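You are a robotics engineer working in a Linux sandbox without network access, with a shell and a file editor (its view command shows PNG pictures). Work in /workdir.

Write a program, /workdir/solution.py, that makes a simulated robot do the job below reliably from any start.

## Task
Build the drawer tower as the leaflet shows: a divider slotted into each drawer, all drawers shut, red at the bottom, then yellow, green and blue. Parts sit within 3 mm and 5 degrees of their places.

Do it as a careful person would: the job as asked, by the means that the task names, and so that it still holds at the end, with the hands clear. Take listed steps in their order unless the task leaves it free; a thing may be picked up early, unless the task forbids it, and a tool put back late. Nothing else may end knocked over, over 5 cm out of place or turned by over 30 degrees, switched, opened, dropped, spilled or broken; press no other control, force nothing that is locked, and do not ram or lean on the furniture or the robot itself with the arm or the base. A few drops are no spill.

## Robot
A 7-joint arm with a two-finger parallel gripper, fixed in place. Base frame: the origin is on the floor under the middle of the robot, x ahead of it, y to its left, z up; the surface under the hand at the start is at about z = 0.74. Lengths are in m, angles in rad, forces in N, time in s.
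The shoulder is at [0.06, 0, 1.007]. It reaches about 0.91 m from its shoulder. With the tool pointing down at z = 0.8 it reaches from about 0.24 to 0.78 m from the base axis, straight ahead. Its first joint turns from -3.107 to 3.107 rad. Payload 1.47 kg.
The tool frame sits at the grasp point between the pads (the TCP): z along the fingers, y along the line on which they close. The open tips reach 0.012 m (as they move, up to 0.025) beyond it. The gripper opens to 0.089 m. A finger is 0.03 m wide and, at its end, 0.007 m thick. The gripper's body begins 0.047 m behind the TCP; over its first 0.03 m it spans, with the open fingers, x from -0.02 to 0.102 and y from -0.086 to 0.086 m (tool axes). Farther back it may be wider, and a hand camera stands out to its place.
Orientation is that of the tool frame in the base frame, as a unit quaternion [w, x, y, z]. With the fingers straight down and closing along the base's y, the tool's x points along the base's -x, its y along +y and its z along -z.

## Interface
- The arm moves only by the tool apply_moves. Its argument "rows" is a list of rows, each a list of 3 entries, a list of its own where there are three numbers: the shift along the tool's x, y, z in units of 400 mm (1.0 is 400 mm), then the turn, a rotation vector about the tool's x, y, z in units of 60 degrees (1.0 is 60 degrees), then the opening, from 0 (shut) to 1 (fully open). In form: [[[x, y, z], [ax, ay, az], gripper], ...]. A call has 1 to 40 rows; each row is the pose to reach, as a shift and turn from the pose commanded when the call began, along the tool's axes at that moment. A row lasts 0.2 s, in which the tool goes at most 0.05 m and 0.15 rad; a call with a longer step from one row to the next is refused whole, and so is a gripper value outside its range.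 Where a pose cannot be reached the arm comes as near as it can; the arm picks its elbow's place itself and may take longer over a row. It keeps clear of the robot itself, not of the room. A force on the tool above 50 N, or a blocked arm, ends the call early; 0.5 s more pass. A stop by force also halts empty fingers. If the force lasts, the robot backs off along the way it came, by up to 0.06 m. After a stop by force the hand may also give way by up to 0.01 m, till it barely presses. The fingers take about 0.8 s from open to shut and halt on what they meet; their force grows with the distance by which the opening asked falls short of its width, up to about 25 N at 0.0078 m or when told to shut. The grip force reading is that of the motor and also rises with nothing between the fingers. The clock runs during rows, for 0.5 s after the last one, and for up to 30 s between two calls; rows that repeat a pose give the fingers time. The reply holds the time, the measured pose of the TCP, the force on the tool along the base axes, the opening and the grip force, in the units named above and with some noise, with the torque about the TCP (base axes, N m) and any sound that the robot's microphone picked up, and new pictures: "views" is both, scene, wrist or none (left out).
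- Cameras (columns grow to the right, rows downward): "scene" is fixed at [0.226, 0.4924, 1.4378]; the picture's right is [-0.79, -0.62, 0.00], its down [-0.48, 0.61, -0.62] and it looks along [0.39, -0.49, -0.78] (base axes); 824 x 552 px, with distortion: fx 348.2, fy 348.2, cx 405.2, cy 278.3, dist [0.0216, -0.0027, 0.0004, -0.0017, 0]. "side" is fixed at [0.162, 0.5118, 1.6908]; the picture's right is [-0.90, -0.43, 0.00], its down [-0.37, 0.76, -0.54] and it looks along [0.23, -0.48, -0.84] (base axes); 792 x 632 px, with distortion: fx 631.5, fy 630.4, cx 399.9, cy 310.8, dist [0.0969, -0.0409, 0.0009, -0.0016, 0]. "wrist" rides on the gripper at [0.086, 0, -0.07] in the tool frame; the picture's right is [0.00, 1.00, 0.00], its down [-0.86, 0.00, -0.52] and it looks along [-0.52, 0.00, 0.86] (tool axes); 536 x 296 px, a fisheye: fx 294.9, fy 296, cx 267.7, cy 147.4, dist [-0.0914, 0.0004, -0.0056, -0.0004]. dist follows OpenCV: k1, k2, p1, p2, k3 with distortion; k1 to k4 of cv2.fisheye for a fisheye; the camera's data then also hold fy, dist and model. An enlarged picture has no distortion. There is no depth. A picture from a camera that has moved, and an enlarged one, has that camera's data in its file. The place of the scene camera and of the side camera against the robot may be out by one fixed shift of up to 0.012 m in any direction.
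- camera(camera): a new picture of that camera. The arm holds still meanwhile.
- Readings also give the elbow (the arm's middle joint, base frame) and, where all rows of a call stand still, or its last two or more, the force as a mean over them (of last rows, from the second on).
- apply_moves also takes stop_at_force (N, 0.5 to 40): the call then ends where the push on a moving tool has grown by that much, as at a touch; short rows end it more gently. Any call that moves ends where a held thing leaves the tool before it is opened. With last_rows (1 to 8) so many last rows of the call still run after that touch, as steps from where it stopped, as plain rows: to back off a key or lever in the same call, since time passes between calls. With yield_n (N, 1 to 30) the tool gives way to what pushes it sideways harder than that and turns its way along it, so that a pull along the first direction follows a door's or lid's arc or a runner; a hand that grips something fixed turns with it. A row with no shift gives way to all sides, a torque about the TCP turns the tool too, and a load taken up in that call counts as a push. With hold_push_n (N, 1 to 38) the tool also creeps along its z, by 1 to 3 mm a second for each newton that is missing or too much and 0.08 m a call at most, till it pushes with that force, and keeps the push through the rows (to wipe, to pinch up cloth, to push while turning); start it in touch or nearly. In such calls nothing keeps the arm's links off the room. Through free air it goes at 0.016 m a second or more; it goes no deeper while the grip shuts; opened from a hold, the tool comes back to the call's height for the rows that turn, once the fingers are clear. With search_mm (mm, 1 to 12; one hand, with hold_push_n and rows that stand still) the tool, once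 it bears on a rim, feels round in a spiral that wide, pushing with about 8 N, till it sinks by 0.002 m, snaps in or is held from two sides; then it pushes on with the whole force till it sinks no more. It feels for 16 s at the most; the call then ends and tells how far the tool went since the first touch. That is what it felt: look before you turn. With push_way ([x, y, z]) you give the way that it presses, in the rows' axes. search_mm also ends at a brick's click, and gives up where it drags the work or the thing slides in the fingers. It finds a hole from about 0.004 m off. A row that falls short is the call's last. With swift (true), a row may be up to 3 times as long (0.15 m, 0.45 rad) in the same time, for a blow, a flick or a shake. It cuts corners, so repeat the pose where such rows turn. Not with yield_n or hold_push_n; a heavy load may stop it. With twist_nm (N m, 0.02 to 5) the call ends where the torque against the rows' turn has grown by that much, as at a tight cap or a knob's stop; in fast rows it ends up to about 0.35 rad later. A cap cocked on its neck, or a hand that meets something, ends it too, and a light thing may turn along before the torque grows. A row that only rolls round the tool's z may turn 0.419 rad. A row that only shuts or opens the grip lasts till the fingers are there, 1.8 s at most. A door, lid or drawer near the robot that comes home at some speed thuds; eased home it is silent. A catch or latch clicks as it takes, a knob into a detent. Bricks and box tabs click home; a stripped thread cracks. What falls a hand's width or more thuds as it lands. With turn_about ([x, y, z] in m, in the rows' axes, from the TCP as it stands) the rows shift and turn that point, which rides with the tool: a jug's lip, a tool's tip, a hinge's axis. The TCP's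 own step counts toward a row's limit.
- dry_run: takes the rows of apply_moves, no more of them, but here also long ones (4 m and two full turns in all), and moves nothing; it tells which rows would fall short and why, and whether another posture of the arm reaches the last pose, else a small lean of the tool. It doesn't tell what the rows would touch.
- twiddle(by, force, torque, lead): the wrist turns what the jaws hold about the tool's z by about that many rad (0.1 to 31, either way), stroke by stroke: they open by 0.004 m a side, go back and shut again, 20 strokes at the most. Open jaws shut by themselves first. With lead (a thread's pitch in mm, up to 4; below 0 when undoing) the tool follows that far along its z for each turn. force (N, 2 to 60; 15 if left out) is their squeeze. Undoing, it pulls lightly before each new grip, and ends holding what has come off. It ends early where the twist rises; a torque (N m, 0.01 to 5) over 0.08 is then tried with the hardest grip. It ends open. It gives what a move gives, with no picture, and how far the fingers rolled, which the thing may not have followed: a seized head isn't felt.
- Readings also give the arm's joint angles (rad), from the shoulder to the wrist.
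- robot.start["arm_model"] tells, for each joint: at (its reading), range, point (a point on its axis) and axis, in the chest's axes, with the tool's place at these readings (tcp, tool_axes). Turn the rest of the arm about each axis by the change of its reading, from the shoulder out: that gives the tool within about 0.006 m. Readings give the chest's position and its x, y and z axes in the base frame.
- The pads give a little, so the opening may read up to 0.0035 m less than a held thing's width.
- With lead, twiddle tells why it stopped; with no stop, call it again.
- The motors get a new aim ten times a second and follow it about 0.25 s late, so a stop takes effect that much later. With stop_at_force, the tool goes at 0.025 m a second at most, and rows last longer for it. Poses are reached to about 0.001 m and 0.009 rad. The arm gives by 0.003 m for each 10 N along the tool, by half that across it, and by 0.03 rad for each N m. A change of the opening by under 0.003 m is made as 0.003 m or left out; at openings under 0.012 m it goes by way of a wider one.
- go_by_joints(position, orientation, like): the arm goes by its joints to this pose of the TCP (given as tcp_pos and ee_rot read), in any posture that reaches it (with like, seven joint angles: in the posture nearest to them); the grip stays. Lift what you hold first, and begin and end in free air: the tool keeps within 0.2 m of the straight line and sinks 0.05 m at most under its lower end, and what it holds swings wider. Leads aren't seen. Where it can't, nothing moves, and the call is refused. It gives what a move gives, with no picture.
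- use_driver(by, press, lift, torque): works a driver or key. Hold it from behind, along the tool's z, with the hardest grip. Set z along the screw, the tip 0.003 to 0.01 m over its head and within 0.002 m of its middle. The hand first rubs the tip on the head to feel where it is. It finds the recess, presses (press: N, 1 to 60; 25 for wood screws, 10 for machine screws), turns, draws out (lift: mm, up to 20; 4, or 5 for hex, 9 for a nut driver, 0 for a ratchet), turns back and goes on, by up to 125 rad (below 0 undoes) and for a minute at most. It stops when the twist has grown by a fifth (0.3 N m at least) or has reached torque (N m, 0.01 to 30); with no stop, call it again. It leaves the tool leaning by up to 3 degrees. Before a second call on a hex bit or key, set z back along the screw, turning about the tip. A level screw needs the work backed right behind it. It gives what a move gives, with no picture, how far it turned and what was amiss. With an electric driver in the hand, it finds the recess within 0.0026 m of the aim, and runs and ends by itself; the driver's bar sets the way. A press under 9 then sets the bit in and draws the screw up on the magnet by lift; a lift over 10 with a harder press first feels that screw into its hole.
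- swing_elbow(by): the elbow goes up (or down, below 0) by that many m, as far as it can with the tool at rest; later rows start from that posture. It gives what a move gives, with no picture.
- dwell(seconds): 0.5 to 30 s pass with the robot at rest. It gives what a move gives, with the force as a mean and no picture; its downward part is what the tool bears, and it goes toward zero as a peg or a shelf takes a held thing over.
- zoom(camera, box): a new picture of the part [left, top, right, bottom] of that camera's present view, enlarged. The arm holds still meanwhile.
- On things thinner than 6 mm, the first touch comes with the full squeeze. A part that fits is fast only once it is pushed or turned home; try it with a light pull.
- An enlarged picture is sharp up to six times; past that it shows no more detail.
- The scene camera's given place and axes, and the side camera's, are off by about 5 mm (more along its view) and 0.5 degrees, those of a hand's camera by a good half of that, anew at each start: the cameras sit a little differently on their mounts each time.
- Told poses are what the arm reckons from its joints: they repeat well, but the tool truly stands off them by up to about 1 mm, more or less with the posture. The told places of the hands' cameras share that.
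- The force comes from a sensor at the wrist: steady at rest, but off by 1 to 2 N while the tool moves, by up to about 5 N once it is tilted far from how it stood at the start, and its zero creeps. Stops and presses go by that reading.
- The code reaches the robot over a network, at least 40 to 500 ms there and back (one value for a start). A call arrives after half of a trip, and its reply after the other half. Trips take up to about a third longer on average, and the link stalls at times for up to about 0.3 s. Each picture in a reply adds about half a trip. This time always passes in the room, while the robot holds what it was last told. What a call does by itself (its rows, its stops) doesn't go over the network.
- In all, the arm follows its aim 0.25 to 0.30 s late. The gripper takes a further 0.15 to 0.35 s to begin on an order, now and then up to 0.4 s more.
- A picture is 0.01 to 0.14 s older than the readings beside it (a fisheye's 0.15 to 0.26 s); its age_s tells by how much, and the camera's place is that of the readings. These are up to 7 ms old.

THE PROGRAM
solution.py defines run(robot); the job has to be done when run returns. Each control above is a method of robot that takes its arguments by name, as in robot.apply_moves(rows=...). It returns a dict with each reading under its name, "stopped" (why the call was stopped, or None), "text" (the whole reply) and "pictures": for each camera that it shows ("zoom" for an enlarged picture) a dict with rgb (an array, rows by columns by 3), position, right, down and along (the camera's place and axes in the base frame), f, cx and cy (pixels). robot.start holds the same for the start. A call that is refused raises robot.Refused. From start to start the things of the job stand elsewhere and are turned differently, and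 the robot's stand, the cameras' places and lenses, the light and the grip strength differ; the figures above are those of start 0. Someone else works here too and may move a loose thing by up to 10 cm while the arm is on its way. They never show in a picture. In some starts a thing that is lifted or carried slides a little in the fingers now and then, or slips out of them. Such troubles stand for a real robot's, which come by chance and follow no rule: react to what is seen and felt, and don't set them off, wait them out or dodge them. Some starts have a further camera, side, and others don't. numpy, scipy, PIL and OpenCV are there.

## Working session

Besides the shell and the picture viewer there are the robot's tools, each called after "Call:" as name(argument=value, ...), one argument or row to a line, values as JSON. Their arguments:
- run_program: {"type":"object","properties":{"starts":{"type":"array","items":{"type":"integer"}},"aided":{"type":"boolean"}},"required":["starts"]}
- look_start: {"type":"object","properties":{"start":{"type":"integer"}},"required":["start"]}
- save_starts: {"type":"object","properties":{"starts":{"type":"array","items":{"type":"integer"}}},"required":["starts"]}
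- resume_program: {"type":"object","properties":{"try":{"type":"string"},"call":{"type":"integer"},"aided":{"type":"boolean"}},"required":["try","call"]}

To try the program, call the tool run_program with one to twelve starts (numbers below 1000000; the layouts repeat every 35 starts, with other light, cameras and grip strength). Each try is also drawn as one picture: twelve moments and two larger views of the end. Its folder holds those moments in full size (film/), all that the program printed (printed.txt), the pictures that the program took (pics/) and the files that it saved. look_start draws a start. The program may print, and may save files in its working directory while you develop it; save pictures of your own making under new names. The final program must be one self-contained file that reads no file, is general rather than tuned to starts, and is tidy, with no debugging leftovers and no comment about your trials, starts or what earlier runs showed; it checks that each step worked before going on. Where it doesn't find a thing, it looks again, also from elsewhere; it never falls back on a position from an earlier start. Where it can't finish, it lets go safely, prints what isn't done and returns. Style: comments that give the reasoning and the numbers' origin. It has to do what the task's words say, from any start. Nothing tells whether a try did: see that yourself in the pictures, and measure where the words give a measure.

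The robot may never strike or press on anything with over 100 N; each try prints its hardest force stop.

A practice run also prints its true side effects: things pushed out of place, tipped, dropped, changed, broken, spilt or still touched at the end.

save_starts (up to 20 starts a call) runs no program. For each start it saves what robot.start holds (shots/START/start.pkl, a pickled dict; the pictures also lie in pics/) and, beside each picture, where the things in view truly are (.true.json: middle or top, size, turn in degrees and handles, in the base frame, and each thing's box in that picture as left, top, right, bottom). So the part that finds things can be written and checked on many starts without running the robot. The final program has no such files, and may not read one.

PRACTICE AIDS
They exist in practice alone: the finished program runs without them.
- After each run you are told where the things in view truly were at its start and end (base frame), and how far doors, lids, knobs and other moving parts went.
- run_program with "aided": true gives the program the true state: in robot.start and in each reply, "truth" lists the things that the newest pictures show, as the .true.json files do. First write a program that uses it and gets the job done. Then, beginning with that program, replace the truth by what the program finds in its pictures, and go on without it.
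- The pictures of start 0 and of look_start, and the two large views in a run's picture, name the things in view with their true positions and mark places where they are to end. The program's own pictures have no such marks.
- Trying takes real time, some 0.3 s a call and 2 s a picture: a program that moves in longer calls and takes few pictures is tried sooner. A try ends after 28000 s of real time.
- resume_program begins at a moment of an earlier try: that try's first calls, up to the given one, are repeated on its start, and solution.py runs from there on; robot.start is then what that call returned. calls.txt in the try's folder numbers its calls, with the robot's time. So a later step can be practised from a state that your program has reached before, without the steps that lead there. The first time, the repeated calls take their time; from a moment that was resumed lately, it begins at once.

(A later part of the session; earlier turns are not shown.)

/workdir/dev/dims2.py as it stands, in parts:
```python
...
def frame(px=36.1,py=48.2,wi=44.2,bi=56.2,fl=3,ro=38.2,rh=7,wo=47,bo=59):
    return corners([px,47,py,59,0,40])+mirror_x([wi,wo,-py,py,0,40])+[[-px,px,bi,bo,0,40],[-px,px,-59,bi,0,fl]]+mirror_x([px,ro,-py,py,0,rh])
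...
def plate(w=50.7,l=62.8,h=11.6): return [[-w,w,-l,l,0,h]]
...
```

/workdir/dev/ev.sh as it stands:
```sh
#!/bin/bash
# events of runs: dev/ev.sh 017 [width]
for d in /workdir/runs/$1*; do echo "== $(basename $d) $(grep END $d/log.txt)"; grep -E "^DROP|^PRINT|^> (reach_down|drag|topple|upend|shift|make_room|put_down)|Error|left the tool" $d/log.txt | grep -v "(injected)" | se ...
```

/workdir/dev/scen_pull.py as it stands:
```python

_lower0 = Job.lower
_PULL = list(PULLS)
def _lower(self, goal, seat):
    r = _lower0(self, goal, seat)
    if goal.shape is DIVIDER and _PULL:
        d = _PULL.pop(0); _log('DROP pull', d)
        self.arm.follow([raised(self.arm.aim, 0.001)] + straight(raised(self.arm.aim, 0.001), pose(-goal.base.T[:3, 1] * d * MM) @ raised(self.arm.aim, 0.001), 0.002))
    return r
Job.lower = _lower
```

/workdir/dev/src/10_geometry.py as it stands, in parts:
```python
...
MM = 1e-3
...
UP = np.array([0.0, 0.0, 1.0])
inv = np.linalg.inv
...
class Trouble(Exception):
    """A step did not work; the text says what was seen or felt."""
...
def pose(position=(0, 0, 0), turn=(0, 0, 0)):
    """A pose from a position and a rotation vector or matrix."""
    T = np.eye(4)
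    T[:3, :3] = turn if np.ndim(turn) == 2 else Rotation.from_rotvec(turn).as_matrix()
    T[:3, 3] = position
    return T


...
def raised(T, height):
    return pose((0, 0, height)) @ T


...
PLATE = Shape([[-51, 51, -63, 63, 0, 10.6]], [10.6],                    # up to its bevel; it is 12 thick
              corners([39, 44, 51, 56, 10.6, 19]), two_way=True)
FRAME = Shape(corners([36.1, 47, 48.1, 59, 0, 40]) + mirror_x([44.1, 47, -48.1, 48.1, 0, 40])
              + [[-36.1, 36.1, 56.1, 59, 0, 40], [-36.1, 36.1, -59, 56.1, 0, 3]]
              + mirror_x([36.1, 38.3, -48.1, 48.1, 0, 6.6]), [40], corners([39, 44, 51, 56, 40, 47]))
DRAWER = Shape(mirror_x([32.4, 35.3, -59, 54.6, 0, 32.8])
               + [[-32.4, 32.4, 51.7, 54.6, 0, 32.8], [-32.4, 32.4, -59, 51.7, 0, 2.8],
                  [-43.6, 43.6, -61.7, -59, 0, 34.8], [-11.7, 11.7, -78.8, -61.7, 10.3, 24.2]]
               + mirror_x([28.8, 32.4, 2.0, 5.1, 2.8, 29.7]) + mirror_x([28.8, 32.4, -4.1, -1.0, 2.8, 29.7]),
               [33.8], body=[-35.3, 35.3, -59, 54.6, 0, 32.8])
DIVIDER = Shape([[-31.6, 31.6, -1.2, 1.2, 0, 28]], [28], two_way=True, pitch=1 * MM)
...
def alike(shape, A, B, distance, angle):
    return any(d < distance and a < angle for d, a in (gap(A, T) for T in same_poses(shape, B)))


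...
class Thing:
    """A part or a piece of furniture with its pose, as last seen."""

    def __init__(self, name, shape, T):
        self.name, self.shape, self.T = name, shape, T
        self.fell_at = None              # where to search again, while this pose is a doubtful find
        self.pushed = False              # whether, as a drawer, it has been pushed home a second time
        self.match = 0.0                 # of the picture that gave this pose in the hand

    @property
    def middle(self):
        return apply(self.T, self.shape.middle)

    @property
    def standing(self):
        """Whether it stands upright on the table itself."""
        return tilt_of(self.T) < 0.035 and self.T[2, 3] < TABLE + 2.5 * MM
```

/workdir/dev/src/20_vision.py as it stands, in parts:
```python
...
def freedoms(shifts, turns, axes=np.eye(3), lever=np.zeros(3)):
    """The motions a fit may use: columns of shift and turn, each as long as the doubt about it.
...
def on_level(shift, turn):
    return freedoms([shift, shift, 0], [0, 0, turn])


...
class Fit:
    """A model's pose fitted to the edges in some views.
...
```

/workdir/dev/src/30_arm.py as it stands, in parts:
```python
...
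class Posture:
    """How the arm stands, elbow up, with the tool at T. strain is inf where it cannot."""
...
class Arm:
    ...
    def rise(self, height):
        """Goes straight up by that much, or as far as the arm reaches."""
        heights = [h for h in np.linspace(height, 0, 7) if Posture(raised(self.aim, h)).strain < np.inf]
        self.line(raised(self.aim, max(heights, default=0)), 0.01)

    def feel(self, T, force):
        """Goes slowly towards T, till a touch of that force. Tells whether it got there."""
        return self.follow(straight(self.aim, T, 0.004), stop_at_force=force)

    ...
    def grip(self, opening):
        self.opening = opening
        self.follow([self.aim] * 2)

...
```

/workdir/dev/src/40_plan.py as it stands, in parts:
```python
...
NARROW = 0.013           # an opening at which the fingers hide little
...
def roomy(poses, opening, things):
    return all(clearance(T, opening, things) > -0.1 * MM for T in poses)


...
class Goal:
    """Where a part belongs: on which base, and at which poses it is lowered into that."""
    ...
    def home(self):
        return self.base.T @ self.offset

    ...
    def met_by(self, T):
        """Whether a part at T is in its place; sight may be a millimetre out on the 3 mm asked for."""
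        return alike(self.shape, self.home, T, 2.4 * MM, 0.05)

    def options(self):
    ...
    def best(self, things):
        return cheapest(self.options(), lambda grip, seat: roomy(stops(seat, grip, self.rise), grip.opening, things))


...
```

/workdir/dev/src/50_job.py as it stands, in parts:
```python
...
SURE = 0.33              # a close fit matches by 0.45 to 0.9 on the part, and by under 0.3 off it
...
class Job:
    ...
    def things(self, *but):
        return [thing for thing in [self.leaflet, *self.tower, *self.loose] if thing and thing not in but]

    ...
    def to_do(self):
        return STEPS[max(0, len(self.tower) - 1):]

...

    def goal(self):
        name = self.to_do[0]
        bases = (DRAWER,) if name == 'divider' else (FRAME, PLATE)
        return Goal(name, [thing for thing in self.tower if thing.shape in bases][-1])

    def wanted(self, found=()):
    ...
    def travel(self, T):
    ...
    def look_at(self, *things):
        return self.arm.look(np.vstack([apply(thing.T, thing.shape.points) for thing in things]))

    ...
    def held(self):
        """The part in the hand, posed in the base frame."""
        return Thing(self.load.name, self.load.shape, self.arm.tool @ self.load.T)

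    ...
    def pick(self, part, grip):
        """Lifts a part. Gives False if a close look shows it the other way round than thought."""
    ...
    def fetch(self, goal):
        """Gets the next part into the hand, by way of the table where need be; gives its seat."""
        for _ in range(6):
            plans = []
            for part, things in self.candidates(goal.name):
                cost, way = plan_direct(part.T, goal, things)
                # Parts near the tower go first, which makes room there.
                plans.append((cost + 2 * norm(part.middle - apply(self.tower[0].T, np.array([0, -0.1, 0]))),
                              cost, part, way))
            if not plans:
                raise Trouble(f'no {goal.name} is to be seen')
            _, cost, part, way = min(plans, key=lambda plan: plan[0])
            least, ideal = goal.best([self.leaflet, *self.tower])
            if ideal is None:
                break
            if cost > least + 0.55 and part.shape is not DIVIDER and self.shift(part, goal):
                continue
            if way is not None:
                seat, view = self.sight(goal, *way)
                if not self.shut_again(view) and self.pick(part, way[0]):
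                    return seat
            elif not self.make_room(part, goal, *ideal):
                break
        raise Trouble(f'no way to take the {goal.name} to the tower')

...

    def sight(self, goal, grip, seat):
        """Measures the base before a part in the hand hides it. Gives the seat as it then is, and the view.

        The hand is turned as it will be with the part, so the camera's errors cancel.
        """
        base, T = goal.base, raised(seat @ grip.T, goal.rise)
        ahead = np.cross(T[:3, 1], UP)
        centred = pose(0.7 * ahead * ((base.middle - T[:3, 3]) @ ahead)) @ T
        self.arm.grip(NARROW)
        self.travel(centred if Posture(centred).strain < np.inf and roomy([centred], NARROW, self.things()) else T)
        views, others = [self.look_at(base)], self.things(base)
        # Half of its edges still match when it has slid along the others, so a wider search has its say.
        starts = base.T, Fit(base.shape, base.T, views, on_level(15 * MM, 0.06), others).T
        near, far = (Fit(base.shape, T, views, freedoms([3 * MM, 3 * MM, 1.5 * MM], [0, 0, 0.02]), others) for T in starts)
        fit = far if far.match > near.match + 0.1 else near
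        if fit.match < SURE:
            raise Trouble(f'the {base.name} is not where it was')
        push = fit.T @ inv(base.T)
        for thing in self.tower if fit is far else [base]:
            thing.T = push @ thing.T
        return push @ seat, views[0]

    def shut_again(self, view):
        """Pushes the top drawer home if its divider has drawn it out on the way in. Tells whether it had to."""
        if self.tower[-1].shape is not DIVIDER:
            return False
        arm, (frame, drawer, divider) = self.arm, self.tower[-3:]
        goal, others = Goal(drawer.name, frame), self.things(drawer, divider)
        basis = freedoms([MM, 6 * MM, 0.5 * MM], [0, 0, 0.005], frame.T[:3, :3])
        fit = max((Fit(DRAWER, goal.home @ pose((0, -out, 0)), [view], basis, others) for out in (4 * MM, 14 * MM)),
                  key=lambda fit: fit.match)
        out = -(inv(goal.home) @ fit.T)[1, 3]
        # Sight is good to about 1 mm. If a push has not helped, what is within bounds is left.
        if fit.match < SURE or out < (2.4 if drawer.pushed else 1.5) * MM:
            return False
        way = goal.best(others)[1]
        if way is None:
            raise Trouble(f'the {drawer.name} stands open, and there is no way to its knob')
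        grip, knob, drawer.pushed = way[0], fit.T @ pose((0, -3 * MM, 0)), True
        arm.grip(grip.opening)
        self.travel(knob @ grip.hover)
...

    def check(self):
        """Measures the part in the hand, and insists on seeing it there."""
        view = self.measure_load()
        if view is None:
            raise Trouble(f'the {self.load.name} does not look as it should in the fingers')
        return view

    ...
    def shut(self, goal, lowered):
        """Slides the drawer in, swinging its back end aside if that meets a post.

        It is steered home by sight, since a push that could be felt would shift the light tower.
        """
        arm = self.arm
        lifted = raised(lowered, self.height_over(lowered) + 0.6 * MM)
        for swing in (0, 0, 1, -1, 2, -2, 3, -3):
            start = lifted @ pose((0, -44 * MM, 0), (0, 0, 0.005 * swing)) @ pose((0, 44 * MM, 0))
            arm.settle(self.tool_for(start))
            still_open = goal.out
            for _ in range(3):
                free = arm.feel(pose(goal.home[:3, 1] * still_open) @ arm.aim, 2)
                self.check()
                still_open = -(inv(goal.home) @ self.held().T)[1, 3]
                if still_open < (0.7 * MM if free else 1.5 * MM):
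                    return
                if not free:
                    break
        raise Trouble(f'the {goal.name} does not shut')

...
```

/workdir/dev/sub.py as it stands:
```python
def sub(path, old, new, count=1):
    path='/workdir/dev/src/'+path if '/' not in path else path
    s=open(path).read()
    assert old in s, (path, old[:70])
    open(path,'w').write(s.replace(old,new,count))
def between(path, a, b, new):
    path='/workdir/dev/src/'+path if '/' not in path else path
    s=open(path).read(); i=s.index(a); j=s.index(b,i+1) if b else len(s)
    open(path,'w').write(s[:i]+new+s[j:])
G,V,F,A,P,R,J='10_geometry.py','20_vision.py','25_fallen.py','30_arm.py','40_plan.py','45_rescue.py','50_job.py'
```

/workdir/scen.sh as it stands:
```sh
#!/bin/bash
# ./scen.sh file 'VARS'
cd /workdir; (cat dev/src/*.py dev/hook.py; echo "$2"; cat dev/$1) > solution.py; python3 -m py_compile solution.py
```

View /workdir/m1.png

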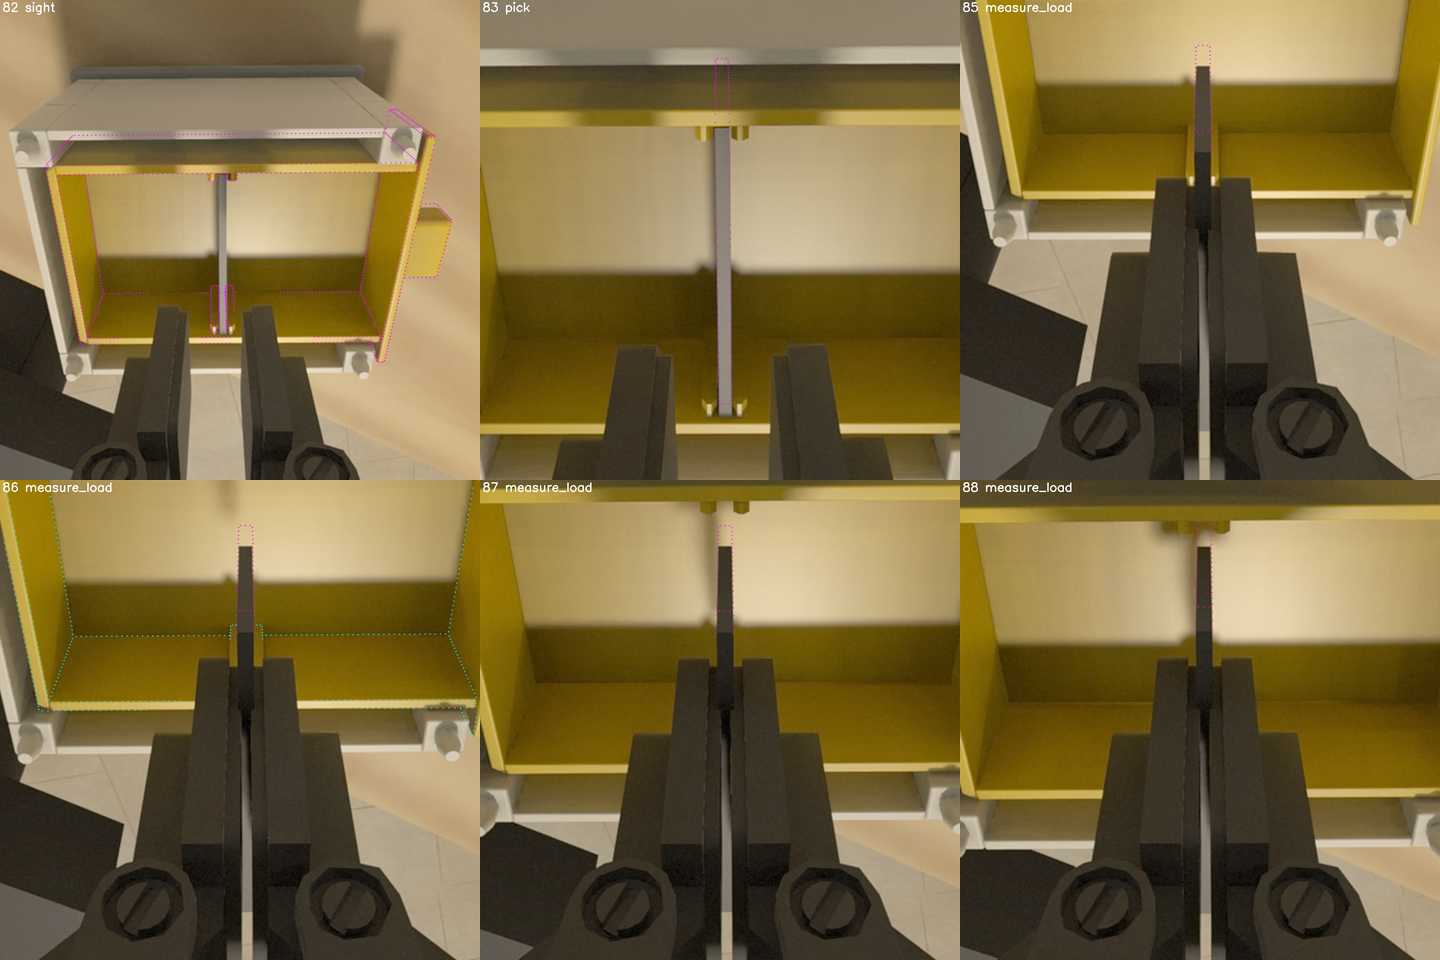

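```bash
cd /workdir/dev; cat > /tmp/e.py <<'EOF'
from sub import *
sub(J,"""                seat, view = self.sight(goal, *way)
                if not self.shut_again(view) and self.pick(part, way[0]):
""","""                seat = self.sight(goal, *way)
                if self.pick(part, way[0]):
""")
between(J,"    def sight(self","    def check(self",'''    def sight(self, goal, grip, seat):
        """Measures the top tier before a part in the hand hides it, and gives the seat as it then is.

        The hand is turned as it will be with the part, so the camera's errors cancel.
        """
        base, T = goal.base, raised(seat @ grip.T, goal.rise)
        ahead = np.cross(T[:3, 1], UP)
        centred = pose(0.7 * ahead * ((base.middle - T[:3, 3]) @ ahead)) @ T
        self.arm.grip(NARROW)
        self.travel(centred if Posture(centred).strain < np.inf and roomy([centred], NARROW, self.things()) else T)
        views, within = [self.look_at(base)], inv(base.T) @ seat

        def fit_of(thing, T, basis=freedoms([3 * MM, 3 * MM, 1.5 * MM], [0, 0, 0.02])):
            return Fit(thing.shape, T, views, basis, self.things(thing))

        frame, *contents = self.top_tier
        # Half of its edges still match when it has slid along the others, so a wider search has its say.
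        near, far = fit_of(frame, frame.T), fit_of(frame, fit_of(frame, frame.T, on_level(15 * MM, 0.06)).T)
        fit = far if far.match > near.match + 0.1 else near
        if fit.match < SURE:
            raise Trouble(f'the {frame.name} is not where it was')
        push = fit.T @ inv(frame.T)
        for thing in self.tower if fit is far else self.top_tier:
            thing.T = push @ thing.T
        if contents:
            drawer, shut = contents[0], Goal(contents[0].name, frame)
            slide = freedoms([MM, 6 * MM, 0.5 * MM], [0, 0, 0.005], frame.T[:3, :3])
            fit = max((fit_of(drawer, shut.home @ pose((0, -out, 0)), slide) for out in (4 * MM, 14 * MM)),
                      key=lambda fit: fit.match)
            if fit.match < SURE:
                raise Trouble(f'the {drawer.name} is not where it was')
            # Sight is good to about 1 mm; what a push has not mended is left if it is within bounds.
            if shut.open_by(fit.T) > (2.4 if drawer.pushed else 1.5) * MM:
                self.push_home(drawer, shut, fit.T)
                raise Trouble(f'the {drawer.name} had come open')
            drawer.T = fit_of(drawer, fit.T).T
        return base.T @ within

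    def push_home(self, drawer, goal, T):
        """Shuts a drawer that stands open at T; a divider that goes in askew may draw it along."""
        arm, way = self.arm, goal.best(self.things(*self.top_tier[1:]))[1]
        if way is None:
            return
        grip, drawer.pushed = way[0], True
        knob = T @ pose((0, -3 * MM, 0))         # a little farther from its front than at a pick
        arm.grip(grip.opening)
        self.travel(knob @ grip.hover)
        if arm.feel(knob @ grip.T, 3):
            arm.grip(0)
            arm.feel(pose(goal.home[:3, 1] * goal.open_by(T)) @ arm.aim, 2)
            arm.grip(grip.opening)
        arm.rise(0.045)

''')
sub(J,'''    def goal(self):
        name = self.to_do[0]
        bases = (DRAWER,) if name == 'divider' else (FRAME, PLATE)
        return Goal(name, [thing for thing in self.tower if thing.shape in bases][-1])
''','''    @property
    def top_tier(self):
        """The topmost frame with its drawer and divider as far as they are in, or else the plate."""
        return self.tower[max(k for k, thing in enumerate(self.tower) if thing.shape in (PLATE, FRAME)):]

    def goal(self):
        name = self.to_do[0]
        return Goal(name, self.top_tier[1 if name == 'divider' else 0])
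''')
sub(J,"still_open = -(inv(goal.home) @ self.held().T)[1, 3]","still_open = goal.open_by(self.held().T)")
sub(P,'''        return alike(self.shape, self.home, T, 2.4 * MM, 0.05)
''','''        # A drawer's walls hide the ends of a divider that is down between them, but they also fix them.
        unseen = np.clip((inv(self.home) @ T @ pose(self.shape.middle))[0, 3], -6 * MM, 6 * MM) * (self.shape is DIVIDER)
        return alike(self.shape, self.home @ pose((unseen, 0, 0)), T, 2.4 * MM, 0.05)

    def open_by(self, T):
        """How far a drawer at T stands out."""
        return -(inv(self.home) @ T)[1, 3]
''')
EOF
PYTHONPATH=. python3 /tmp/e.py; cd ..; ./scen.sh scen_pull.py "PULLS=[12,5,18,2.5]"
```

```text
(no output)
```

Call:
run_program(
  starts=[45,48,49],
)

```text
start 45: the program ran to its end; ended at 1691 s after 731 calls; force stops 0; side effects: none; picture: runs/032_start45/film.png
truly, at the start (base frame, m): weighted foot plate middle [0.593, 0.07, 0.749], turned -33.0 degrees; tier frame middle [0.414, 0.184, 0.763], turned 147.0 degrees; red stacking drawer middle [0.599, -0.19, 0.757], turned -90.0 degrees; black divider middle [0.368, -0.372, 0.758], turned -57.0 degrees; tier frame middle [0.623, 0.216, 0.763], turned -91.0 degrees; yellow stacking drawer middle [0.426, -0.037, 0.757], turned 82.0 degrees; black divider middle [0.398, -0.353, 0.758], turned -57.0 degrees; tier frame middle [0.427, 0.405, 0.763], turned -95.0 degrees; green stacking drawer middle [0.607, -0.072, 0.757], turned -88.0 degrees; black divider middle [0.428, -0.333, 0.758], turned -57.0 degrees; tier frame middle [0.643, 0.388, 0.763], turned -135.0 degrees; blue stacking drawer middle [0.415, -0.175, 0.757], turned -113.0 degrees; black divider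 middle [0.458, -0.314, 0.758], turned -57.0 degrees; tower top cover middle [0.631, -0.363, 0.754], turned 130.0 degrees
truly, at the end (base frame, m): weighted foot plate middle [0.593, 0.07, 0.749], turned -33.0 degrees; tier frame middle [0.593, 0.069, 0.815], turned 147.0 degrees; red stacking drawer middle [0.601, 0.08, 0.772], turned 147.0 degrees; black divider middle [0.594, 0.069, 0.892], turned -34.0 degrees; tier frame middle [0.593, 0.07, 0.775], turned 147.0 degrees; yellow stacking drawer middle [0.601, 0.08, 0.812], turned 146.0 degrees; black divider middle [0.594, 0.069, 0.852], turned -35.0 degrees; tier frame middle [0.593, 0.069, 0.895], turned 147.0 degrees; green stacking drawer middle [0.601, 0.08, 0.852], turned 146.0 degrees; black divider middle [0.594, 0.069, 0.812], turned -34.0 degrees; tier frame middle [0.593, 0.069, 0.855], turned 147.0 degrees; blue stacking drawer middle [0.601, 0.08, 0.892], turned 146.0 degrees; black divider middle [0.594, 0.069, 0.772], turned -33.0 degrees; tower top cover middle [0.594, 0.069, 0.926], turned 147.0 degrees

start 48: the program ran to its end; ended at 1699 s after 744 calls; force stops 0; side effects: none; picture: runs/032_start48/film.png
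truly, at the start (base frame, m): weighted foot plate middle [0.451, -0.077, 0.749], turned -52.0 degrees; tier frame middle [0.524, 0.065, 0.763], turned -91.0 degrees; red stacking drawer middle [0.623, -0.341, 0.757], turned -90.0 degrees; black divider middle [0.438, -0.514, 0.758], turned -75.0 degrees; tier frame middle [0.655, 0.023, 0.763], turned 0.0 degrees; yellow stacking drawer middle [0.455, -0.229, 0.757], turned -89.0 degrees; black divider middle [0.473, -0.505, 0.758], turned -75.0 degrees; tier frame middle [0.445, 0.251, 0.763], turned -154.0 degrees; green stacking drawer middle [0.624, -0.161, 0.757], turned -82.0 degrees; black divider middle [0.508, -0.495, 0.758], turned -75.0 degrees; tier frame middle [0.695, 0.167, 0.763], turned 99.0 degrees; blue stacking drawer middle [0.46, -0.346, 0.757], turned -92.0 degrees; black divider middle [0.543, -0.486, 0.758], turned -75.0 degrees; tower top cover middle [0.759, -0.516, 0.754], turned -43.0 degrees; divider block middle [0.49, -0.5, 0.746], turned -75.0 degrees
truly, at the end (base frame, m): weighted foot plate middle [0.451, -0.077, 0.749], turned -51.0 degrees; tier frame middle [0.451, -0.077, 0.775], turned 129.0 degrees; red stacking drawer middle [0.461, -0.068, 0.772], turned 130.0 degrees; black divider middle [0.45, -0.076, 0.892], turned -50.0 degrees; tier frame middle [0.451, -0.077, 0.815], turned 130.0 degrees; yellow stacking drawer middle [0.462, -0.068, 0.812], turned 130.0 degrees; black divider middle [0.451, -0.076, 0.852], turned -50.0 degrees; tier frame middle [0.451, -0.077, 0.895], turned 130.0 degrees; green stacking drawer middle [0.46, -0.068, 0.852], turned 130.0 degrees; black divider middle [0.45, -0.076, 0.772], turned -50.0 degrees; tier frame middle [0.451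, -0.077, 0.855], turned 130.0 degrees; blue stacking drawer middle [0.46, -0.068, 0.892], turned 130.0 degrees; black divider middle [0.452, -0.076, 0.812], turned -50.0 degrees; tower top cover middle [0.451, -0.077, 0.926], turned -50.0 degrees
truly, parts that move: door lever turns from 0 (shut) to 40 (open) degrees: -0 at the start, -0 to -0 on the way, -0 at the end

start 49: the program ran to its end; ended at 2342 s after 961 calls; force stops 0; side effects: none; picture: runs/032_start49/film.png
truly, at the start (base frame, m): weighted foot plate middle [0.687, 0.055, 0.749], turned -104.0 degrees; tier frame middle [0.521, 0.031, 0.763], turned -75.0 degrees; red stacking drawer middle [0.684, -0.255, 0.757], turned -99.0 degrees; black divider middle [0.437, -0.354, 0.758], turned -89.0 degrees; tier frame middle [0.672, 0.236, 0.763], turned -144.0 degrees; yellow stacking drawer middle [0.493, -0.103, 0.757], turned -84.0 degrees; black divider middle [0.473, -0.354, 0.758], turned -89.0 degrees; tier frame middle [0.509, 0.35, 0.763], turned -79.0 degrees; green stacking drawer middle [0.664, -0.112, 0.757], turned -82.0 degrees; black divider middle [0.509, -0.354, 0.758], turned -89.0 degrees; tier frame middle [0.506, 0.197, 0.763], turned 0.0 degrees; blue stacking drawer middle [0.514, -0.231, 0.757], turned -94.0 degrees; black divider middle [0.545, -0.353, 0.758], turned -89.0 degrees; tower top cover middle [0.757, -0.387, 0.754], turned 76.0 degrees; drawer tower leaflet middle [0.899, -0.011, 0.873], turned -87.0 degrees
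truly, at the end (base frame, m): weighted foot plate middle [0.687, 0.055, 0.749], turned -104.0 degrees; tier frame middle [0.688, 0.055, 0.775], turned -104.0 degrees; red stacking drawer middle [0.675, 0.058, 0.772], turned -104.0 degrees; black divider middle [0.688, 0.056, 0.892], turned -105.0 degrees; tier frame middle [0.688, 0.055, 0.855], turned -104.0 degrees; yellow stacking drawer middle [0.675, 0.058, 0.812], turned -104.0 degrees; black divider middle [0.688, 0.055, 0.852], turned -104.0 degrees; tier frame middle [0.688, 0.055, 0.895], turned -105.0 degrees; green stacking drawer middle [0.675, 0.058, 0.852], turned -104.0 degrees; black divider middle [0.688, 0.055, 0.812], turned -104.0 degrees; tier frame middle [0.688, 0.055, 0.815], turned -104.0 degrees; blue stacking drawer middle [0.676, 0.058, 0.892], turned -105.0 degrees; black divider middle [0.687, 0.055, 0.772], turned -104.0 degrees; tower top cover middle [0.688, 0.055, 0.926], turned 75.0 degrees
```

```bash
cd /workdir; dev/ev.sh 032 90; for d in runs/032*; do echo $d; grep -E "^DROP|sight d|sight f|Setback|feel/lower n=10" $d/log.txt | grep -v "^>" | sed -E 's/^ +fit v\[([0-9]+)\] sight (.).* m=([0-9.]+) .* d \[ *([-0-9.]+) +([-0-9.]+) .*/\2\3:\5/; s/.*feel.lower.*/L/; s/PRINT Setback: the (.{22}).*/<\1>/' | tr '\n' ' ' | sed 's/DROP/\nDROP/g'; echo; done
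```

```text
== 032_start45 END 14 clock 1690.9 cpu 182
Setback: the frame is not where it was.;
DROP pull 12;Setback: the divider does not sit in its place.;f 0.54 tilt 0.00 [600.  82. 772.];Setback: the red drawer had come open.;f 0.52 tilt 0.03 [595.  69. 772.];[shift];
DROP pull 5;Setback: the divider does not sit in its place.;f 0.56 tilt 0.01 [596.  75. 812.];Setback: the yellow drawer had come open.;f 0.49 tilt 0.01 [596.  69. 812.];
DROP pull 18;Setback: the divider does not sit in its place.;f 0.48 tilt 0.00 [603.  85. 852.];Setback: the green drawer had come open.;f 0.44 tilt 0.00 [596.  69. 852.];f -0.05 tilt 1.53 [600. 140. 790.];f 0.14 tilt 0.01 [595.  69. 852.];f 0.14 tilt 0.32 [576.   4. 767.];f -0.08 tilt 0.00 [603.  85. 852.];
DROP pull 2.5;Setback: the blue drawer had come open.;The tower is built.;
== 032_start48 END 14 clock 1699.0 cpu 180

DROP pull 12;Setback: the divider does not sit in its place.;f 0.58 tilt 0.01 [458. -66. 772.];Setback: the red drawer had come open.;f 0.53 tilt 0.03 [449. -76. 772.];
DROP pull 5;Setback: the divider does not sit in its place.;f 0.55 tilt 0.01 [454. -71. 812.];Setback: the yellow drawer had come open.;f 0.54 tilt 0.01 [453. -76. 813.];
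DROP pull 18;Setback: the divider does not sit in its place.;f 0.51 tilt 0.01 [465. -67. 853.];Setback: the green drawer had come open.;f 0.52 tilt 0.01 [453. -70. 852.];Setback: the green drawer had come open.;f 0.51 tilt 0.02 [450. -76. 852.];
DROP pull 2.5;Setback: the divider does not sit in its place.;f 0.57 tilt 0.02 [449. -72. 892.];Setback: the blue drawer had come open.;f 0.51 tilt 0.00 [448. -73. 893.];[shift];The tower is built.;
== 032_start49 END 14 clock 2342.1 cpu 257

DROP pull 12;Setback: the divider does not sit in its place.;f 0.43 tilt 0.02 [675.  58. 772.];f 0.34 tilt 0.05 [674.  58. 772.];f 0.39 tilt 0.01 [674.  58. 773.];f 0.01 tilt 0.01 [675.  58. 773.];f -0.02 tilt 0.04 [673.  54. 774.];f 0.22 tilt 0.31 [733.  46. 803.];f 0.19 tilt 0.25 [729.  48. 802.];Setback: the red drawer had come open.;f 0.46 tilt 0.02 [687.  55. 772.];
DROP pull 5;Setback: the yellow drawer had come open.;
DROP pull 18;Setback: the divider does not sit in its place.;f 0.40 tilt 0.01 [669.  57. 853.];f 0.38 tilt 0.09 [668.  59. 856.];f 0.43 tilt 0.01 [669.  59. 852.];f 0.13 tilt 0.17 [604.  39. 790.];f 0.12 tilt 0.07 [670.  58. 855.];f 0.23 tilt 0.13 [668.  58. 855.];f 0.42 tilt 0.01 [669.  58. 852.];Setback: the green drawer had come open.;f 0.39 tilt 0.05 [688.  55. 852.];f 0.06 tilt 0.00 [688.  55. 852.];f 0.04 tilt 1.55 [638.  46. 779.];f -0.08 tilt 0.01 [669.  59. 852.];f 0.20 tilt 0.11 [689.  54. 852.];f 0.33 tilt 0.13 [689.  55. 853.];
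NATURAL t=1546;Setback: a move ended early: stopped in row 8: the held thing left the tool.;f 0.43 tilt 0.01 [ 608. -146.  757.];f 0.08 tilt 1.08 [ 635. -139.  816.];f 0.11 tilt 1.56 [ 569. -152.  778.];f 0.41 tilt 0.00 [ 608. -146.  757.];f 0.43 tilt 0.00 [ 608. -146.  757.];f 0.31 tilt 0.00 [ 608. -146.  758.];f 0.43 tilt 0.01 [ 608. -146.  757.];
NATURAL t=1884;Setback: a move ended early: stopped in row 9: the held thing left the tool.;f 0.47 tilt 0.04 [ 435. -352.  758.];
DROP pull 2.5;Setback: the divider does not sit in its place.;f 0.44 tilt 0.01 [684.  56. 893.];f 0.11 tilt 0.01 [684.  57. 893.];f 0.07 tilt 0.50 [646.  47. 817.];f -0.08 tilt 0.00 [685.  57. 893.];Setback: the blue drawer had come open.;f 0.45 tilt 0.03 [687.  55. 893.];The tower is built.;
runs/032_start45
<frame is not where it > L 
DROP pull 12 <divider does not sit i> <red drawer had come op> L 
DROP pull 5 <divider does not sit i> <yellow drawer had come> L 
DROP pull 18 <divider does not sit i> <green drawer had come > L 
DROP pull 2.5 <blue drawer had come o> 
runs/032_start48
L 
DROP pull 12 <divider does not sit i> <red drawer had come op> L 
DROP pull 5 <divider does not sit i> <yellow drawer had come> L 
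DROP pull 18 <divider does not sit i> <green drawer had come > <green drawer had come > L 
DROP pull 2.5 <divider does not sit i> <blue drawer had come o> 
runs/032_start49
L 
DROP pull 12 <divider does not sit i> <red drawer had come op> L 
DROP pull 5 <yellow drawer had come> L 
DROP pull 18 <divider does not sit i> <green drawer had come > PRINT Setback: a move ended early: stopped in row 8: the held thing left the tool. PRINT Setback: a move ended early: stopped in row 9: the held thing left the tool. L 
DROP pull 2.5 <divider does not sit i> <blue drawer had come o> 
```

```bash
cd /workdir; grep -E "push_home|^DROP|come open| fit_of" runs/032_start48/log.txt | grep -v "grip/" | cut -c1-175 | tail -n +12 | head -90
```

```text
    fit v[31] fit_of drawer m=0.72 seen=0.50 f=527 d [ 0.  -0.   0.   0.   0.   0.1]
DROP pull 12
    fit v[52] fit_of frame m=0.82 seen=0.32 f=526 d [-0.6 -0.4 -0.1  0.   0.   1.3]
    fit v[52] fit_of frame m=0.82 seen=0.32 f=526 d [-0.6 -0.4  0.   0.   0.   1.3]
    fit v[52] fit_of frame m=0.82 seen=0.32 f=526 d [-0.   0.  -0.1  0.   0.   0.1]
    fit v[52] fit_of drawer m=0.51 seen=0.50 f=526 d [ 0.1 -5.6  0.2  0.   0.   3. ]
    fit v[52] fit_of drawer m=0.72 seen=0.49 f=526 d [0.1 1.6 0.1 0.  0.  3.3]
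  t=360 feel/push_home n=16 z=0.7875 err [ 0.4  0.2  0.3 -0.7  1.9 -0.7] F [0.2, -0.3, 0.1] w 0.0385 j3 -0.26 j6 0.61 j7 2.33  
  t=364 feel/push_home n=4 z=0.7877 err [ 0.7 -0.4  0.5 -0.  -0.  -2.6] F [1.0, 0.0, 0.0] w 0.0241 j3 -0.27 j6 0.59 j7 2.32  
PRINT Setback: the red drawer had come open.
    fit v[67] fit_of frame m=0.77 seen=0.39 f=655 d [-0.   0.6  0.3  0.   0.   5.3]
    fit v[67] fit_of frame m=0.77 seen=0.39 f=655 d [-0.1  0.9  0.   0.   0.   6.1]
    fit v[67] fit_of frame m=0.77 seen=0.39 f=655 d [ 0.1 -0.3  0.3  0.   0.  -0.6]
    fit v[67] fit_of drawer m=0.72 seen=0.61 f=655 d [0.3 3.5 0.2 0.  0.  0.5]
    fit v[67] fit_of drawer m=0.44 seen=0.64 f=655 d [ 0.3  7.2  0.2  0.   0.  -0.2]
    fit v[67] fit_of drawer m=0.72 seen=0.61 f=655 d [ 0.1 -0.   0.1  0.   0.  -0.1]
    fit v[75] fit_of frame m=0.61 seen=0.66 f=556 d [-0.2 -0.9 -0.1  0.   0.   2.1]
    fit v[75] fit_of frame m=0.61 seen=0.66 f=556 d [-0.2 -0.9  0.   0.   0.   2.1]
    fit v[75] fit_of frame m=0.61 seen=0.66 f=556 d [-0.  -0.  -0.1  0.   0.  -0. ]
    fit v[84] fit_of frame m=0.66 seen=0.38 f=547 d [ 0.3  0.8 -0.2  0.   0.  -2.1]
    fit v[84] fit_of frame m=0.67 seen=0.38 f=547 d [ 0.3  0.8  0.   0.   0.  -2. ]
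    fit v[84] fit_of frame m=0.66 seen=0.38 f=547 d [ 0.   0.  -0.2  0.   0.  -0.1]
    fit v[84] fit_of drawer m=0.76 seen=0.50 f=547 d [-0.3  3.   0.   0.   0.   1.6]
    fit v[84] fit_of drawer m=0.28 seen=0.46 f=547 d [-0.2 -3.5 -0.2  0.   0.   1.6]
    fit v[84] fit_of drawer m=0.76 seen=0.50 f=547 d [-0.  -0.   0.   0.   0.   0.1]
DROP pull 5
    fit v[105] fit_of frame m=0.71 seen=0.33 f=526 d [-0.4 -0.3 -0.1  0.   0.   1.8]
    fit v[105] fit_of frame m=0.72 seen=0.33 f=526 d [-0.4 -0.3  0.   0.   0.   1.6]
    fit v[105] fit_of frame m=0.71 seen=0.33 f=526 d [-0.   0.  -0.1  0.   0.   0.2]
    fit v[105] fit_of drawer m=0.72 seen=0.52 f=526 d [-0.8 -1.7  0.1  0.   0.   0.8]
    fit v[105] fit_of drawer m=0.56 seen=0.51 f=526 d [-0.8  5.5  0.1  0.   0.   1.3]
  t=724 feel/push_home n=16 z=0.8276 err [-0.2 -0.3  0.4  0.7 -1.9 -0.8] F [-0.1, -0.3, -0.2] w 0.0381 j3 -0.15 j6 0.70 j7 2.38  
  t=728 feel/push_home n=2 z=0.8286 err [ 1.1  0.8  1.4 -0.  -0.  -0.8] F [-0.7, -0.8, 3.2] w 0.0241 j3 -0.16 j6 0.70 j7 2.38 stopped in row 2: the force on the tool changed b
PRINT Setback: the yellow drawer had come open.
    fit v[120] fit_of frame m=0.77 seen=0.40 f=654 d [-0.1  0.4  0.3  0.   0.   1.3]
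    fit v[120] fit_of frame m=0.77 seen=0.40 f=654 d [-0.1  0.6  0.   0.   0.   2.3]
    fit v[120] fit_of frame m=0.76 seen=0.40 f=654 d [ 0.1 -0.2  0.3  0.   0.  -0.9]
    fit v[120] fit_of drawer m=0.76 seen=0.60 f=654 d [-0.5  2.1  0.1  0.   0.   4. ]
    fit v[120] fit_of drawer m=0.54 seen=0.62 f=654 d [-0.5  9.6 -0.   0.   0.   4.1]
    fit v[120] fit_of drawer m=0.76 seen=0.60 f=654 d [ 0.  -0.   0.   0.   0.   0.4]
    fit v[128] fit_of frame m=0.61 seen=0.73 f=558 d [ 0.3 -0.7 -0.1  0.   0.  -1.8]
    fit v[128] fit_of frame m=0.62 seen=0.73 f=558 d [ 0.3 -0.7  0.   0.   0.  -1.8]
    fit v[128] fit_of frame m=0.61 seen=0.73 f=558 d [ 0.  -0.  -0.1  0.   0.  -0. ]
    fit v[137] fit_of frame m=0.77 seen=0.33 f=527 d [ 0.4  1.5 -0.2  0.   0.   1.5]
    fit v[137] fit_of frame m=0.77 seen=0.33 f=527 d [0.3 1.4 0.  0.  0.  1.7]
    fit v[137] fit_of frame m=0.76 seen=0.33 f=527 d [ 0.1  0.1 -0.2  0.   0.  -0.3]
    fit v[137] fit_of drawer m=0.72 seen=0.51 f=527 d [0.9 3.4 0.  0.  0.  0.1]
    fit v[137] fit_of drawer m=0.29 seen=0.49 f=527 d [ 1.  -4.3 -0.1  0.   0.  -0.8]
    fit v[137] fit_of drawer m=0.72 seen=0.51 f=527 d [ 0. -0. -0.  0.  0.  0.]
DROP pull 18
    fit v[158] fit_of frame m=0.76 seen=0.33 f=528 d [ 0.4 -0.4  0.2  0.   0.  -0.7]
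    fit v[158] fit_of frame m=0.75 seen=0.33 f=528 d [ 0.4 -0.4  0.   0.   0.  -1.1]
    fit v[158] fit_of frame m=0.76 seen=0.33 f=528 d [-0.1 -0.1  0.2  0.   0.   0.3]
    fit v[158] fit_of drawer m=0.33 seen=0.53 f=528 d [ 1.  -3.2 -0.1  0.   0.  -0.6]
    fit v[158] fit_of drawer m=0.73 seen=0.46 f=528 d [ 1.  -4.  -0.1  0.   0.  -0.6]
  t=1074 feel/push_home n=16 z=0.8671 err [-0.4 -0.4 -0.1 -0.  -0.  -1.5] F [-0.1, -0.5, 0.2] w 0.0385 j3 0.24 j6 0.82 j7 2.46  
  t=1078 feel/push_home n=5 z=0.8676 err [ 5.3  3.5  0.4 -1.2 -2.6  0.4] F [0.6, -1.2, 0.1] w 0.0241 j3 0.23 j6 0.81 j7 2.44 stopped in row 5: the force on the tool changed by
PRINT Setback: the green drawer had come open.
    fit v[173] fit_of frame m=0.77 seen=0.33 f=526 d [ 0.1  0.  -0.1  0.   0.   6.1]
    fit v[173] fit_of frame m=0.77 seen=0.34 f=526 d [0.1 0.  0.  0.  0.  6.2]
    fit v[173] fit_of frame m=0.77 seen=0.33 f=526 d [ 0.   0.  -0.1  0.   0.  -0.1]
    fit v[173] fit_of drawer m=0.71 seen=0.53 f=526 d [ 0.3 -2.7  0.   0.   0.  10.8]
    fit v[173] fit_of drawer m=0.52 seen=0.52 f=526 d [ 0.3  4.6 -0.   0.   0.   9.3]
  t=1179 feel/push_home n=16 z=0.8671 err [ 0.1 -0.1 -0.1  1.2  2.6  4.4] F [-0.2, -0.5, 0.1] w 0.0385 j3 0.37 j6 0.81 j7 2.44  
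  t=1182 feel/push_home n=2 z=0.8673 err [1.3 0.7 0.1 1.2 2.6 1.9] F [1.0, -0.4, 0.1] w 0.0241 j3 0.36 j6 0.81 j7 2.42 stopped in row 2: the force on the tool changed by as mu
PRINT Setback: the green drawer had come open.
    fit v[188] fit_of frame m=0.76 seen=0.51 f=655 d [ 0.4 -0.7 -0.2  0.   0.  10.1]
    fit v[188] fit_of frame m=0.76 seen=0.51 f=655 d [ 0.3 -0.7  0.   0.   0.  10.1]
    fit v[188] fit_of frame m=0.76 seen=0.51 f=655 d [ 0.  -0.  -0.2  0.   0.   0.1]
    fit v[188] fit_of drawer m=0.77 seen=0.48 f=655 d [ 0.4  3.3 -0.2  0.   0.   5.9]
    fit v[188] fit_of drawer m=0.46 seen=0.56 f=655 d [0.4 2.8 0.  0.  0.  5.6]
    fit v[188] fit_of drawer m=0.78 seen=0.48 f=655 d [ 0.  -0.  -0.   0.   0.   1.5]
    fit v[196] fit_of frame m=0.60 seen=0.66 f=558 d [-0.3  0.1  0.3  0.   0.   2. ]
    fit v[196] fit_of frame m=0.57 seen=0.66 f=558 d [-0.3  0.1  0.   0.   0.   2. ]
    fit v[196] fit_of frame m=0.60 seen=0.66 f=558 d [-0.   0.   0.3  0.   0.   0. ]
    fit v[205] fit_of frame m=0.77 seen=0.33 f=528 d [ 0.2  0.6 -0.2  0.   0.  -1.3]
    fit v[205] fit_of frame m=0.80 seen=0.33 f=528 d [ 0.1  0.6  0.   0.   0.  -1.1]
    fit v[205] fit_of frame m=0.77 seen=0.33 f=528 d [ 0.1  0.1 -0.2  0.   0.  -0.3]
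    fit v[205] fit_of drawer m=0.72 seen=0.50 f=528 d [0.8 3.5 0.  0.  0.  0.2]
    fit v[205] fit_of drawer m=0.28 seen=0.49 f=528 d [ 0.8 -0.7 -0.   0.   0.  -0.7]
    fit v[205] fit_of drawer m=0.72 seen=0.50 f=528 d [ 0.  -0.  -0.   0.   0.   0.1]
DROP pull 2.5
    fit v[226] fit_of frame m=0.73 seen=0.32 f=527 d [-0.3 -0.4 -0.   0.   0.   1.5]
    fit v[226] fit_of frame m=0.72 seen=0.32 f=527 d [-0.3 -0.4  0.   0.   0.   1.5]
    fit v[226] fit_of frame m=0.73 seen=0.32 f=527 d [-0.  0. -0.  0.  0.  0.]
    fit v[226] fit_of drawer m=0.70 seen=0.51 f=527 d [0.5 1.6 0.1 0.  0.  0.3]
    fit v[226] fit_of drawer m=0.32 seen=0.47 f=527 d [ 0.5 -2.8 -0.1  0.   0.   0.2]
  t=1526 feel/push_home n=16 z=0.9069 err [-0.   0.6 -0.3  1.2  2.6  0.2] F [-0.2, -0.3, -0.1] w 0.0381 j3 -0.03 j6 0.93 j7 2.40  
  t=1529 feel/push_home n=1 z=0.9067 err [ 0.7 -0.1 -0.5  1.9  0.7  0.2] F [0.6, -0.6, -0.1] w 0.0241 j3 -0.03 j6 0.92 j7 2.39  
PRINT Setback: the blue drawer had come open.
```

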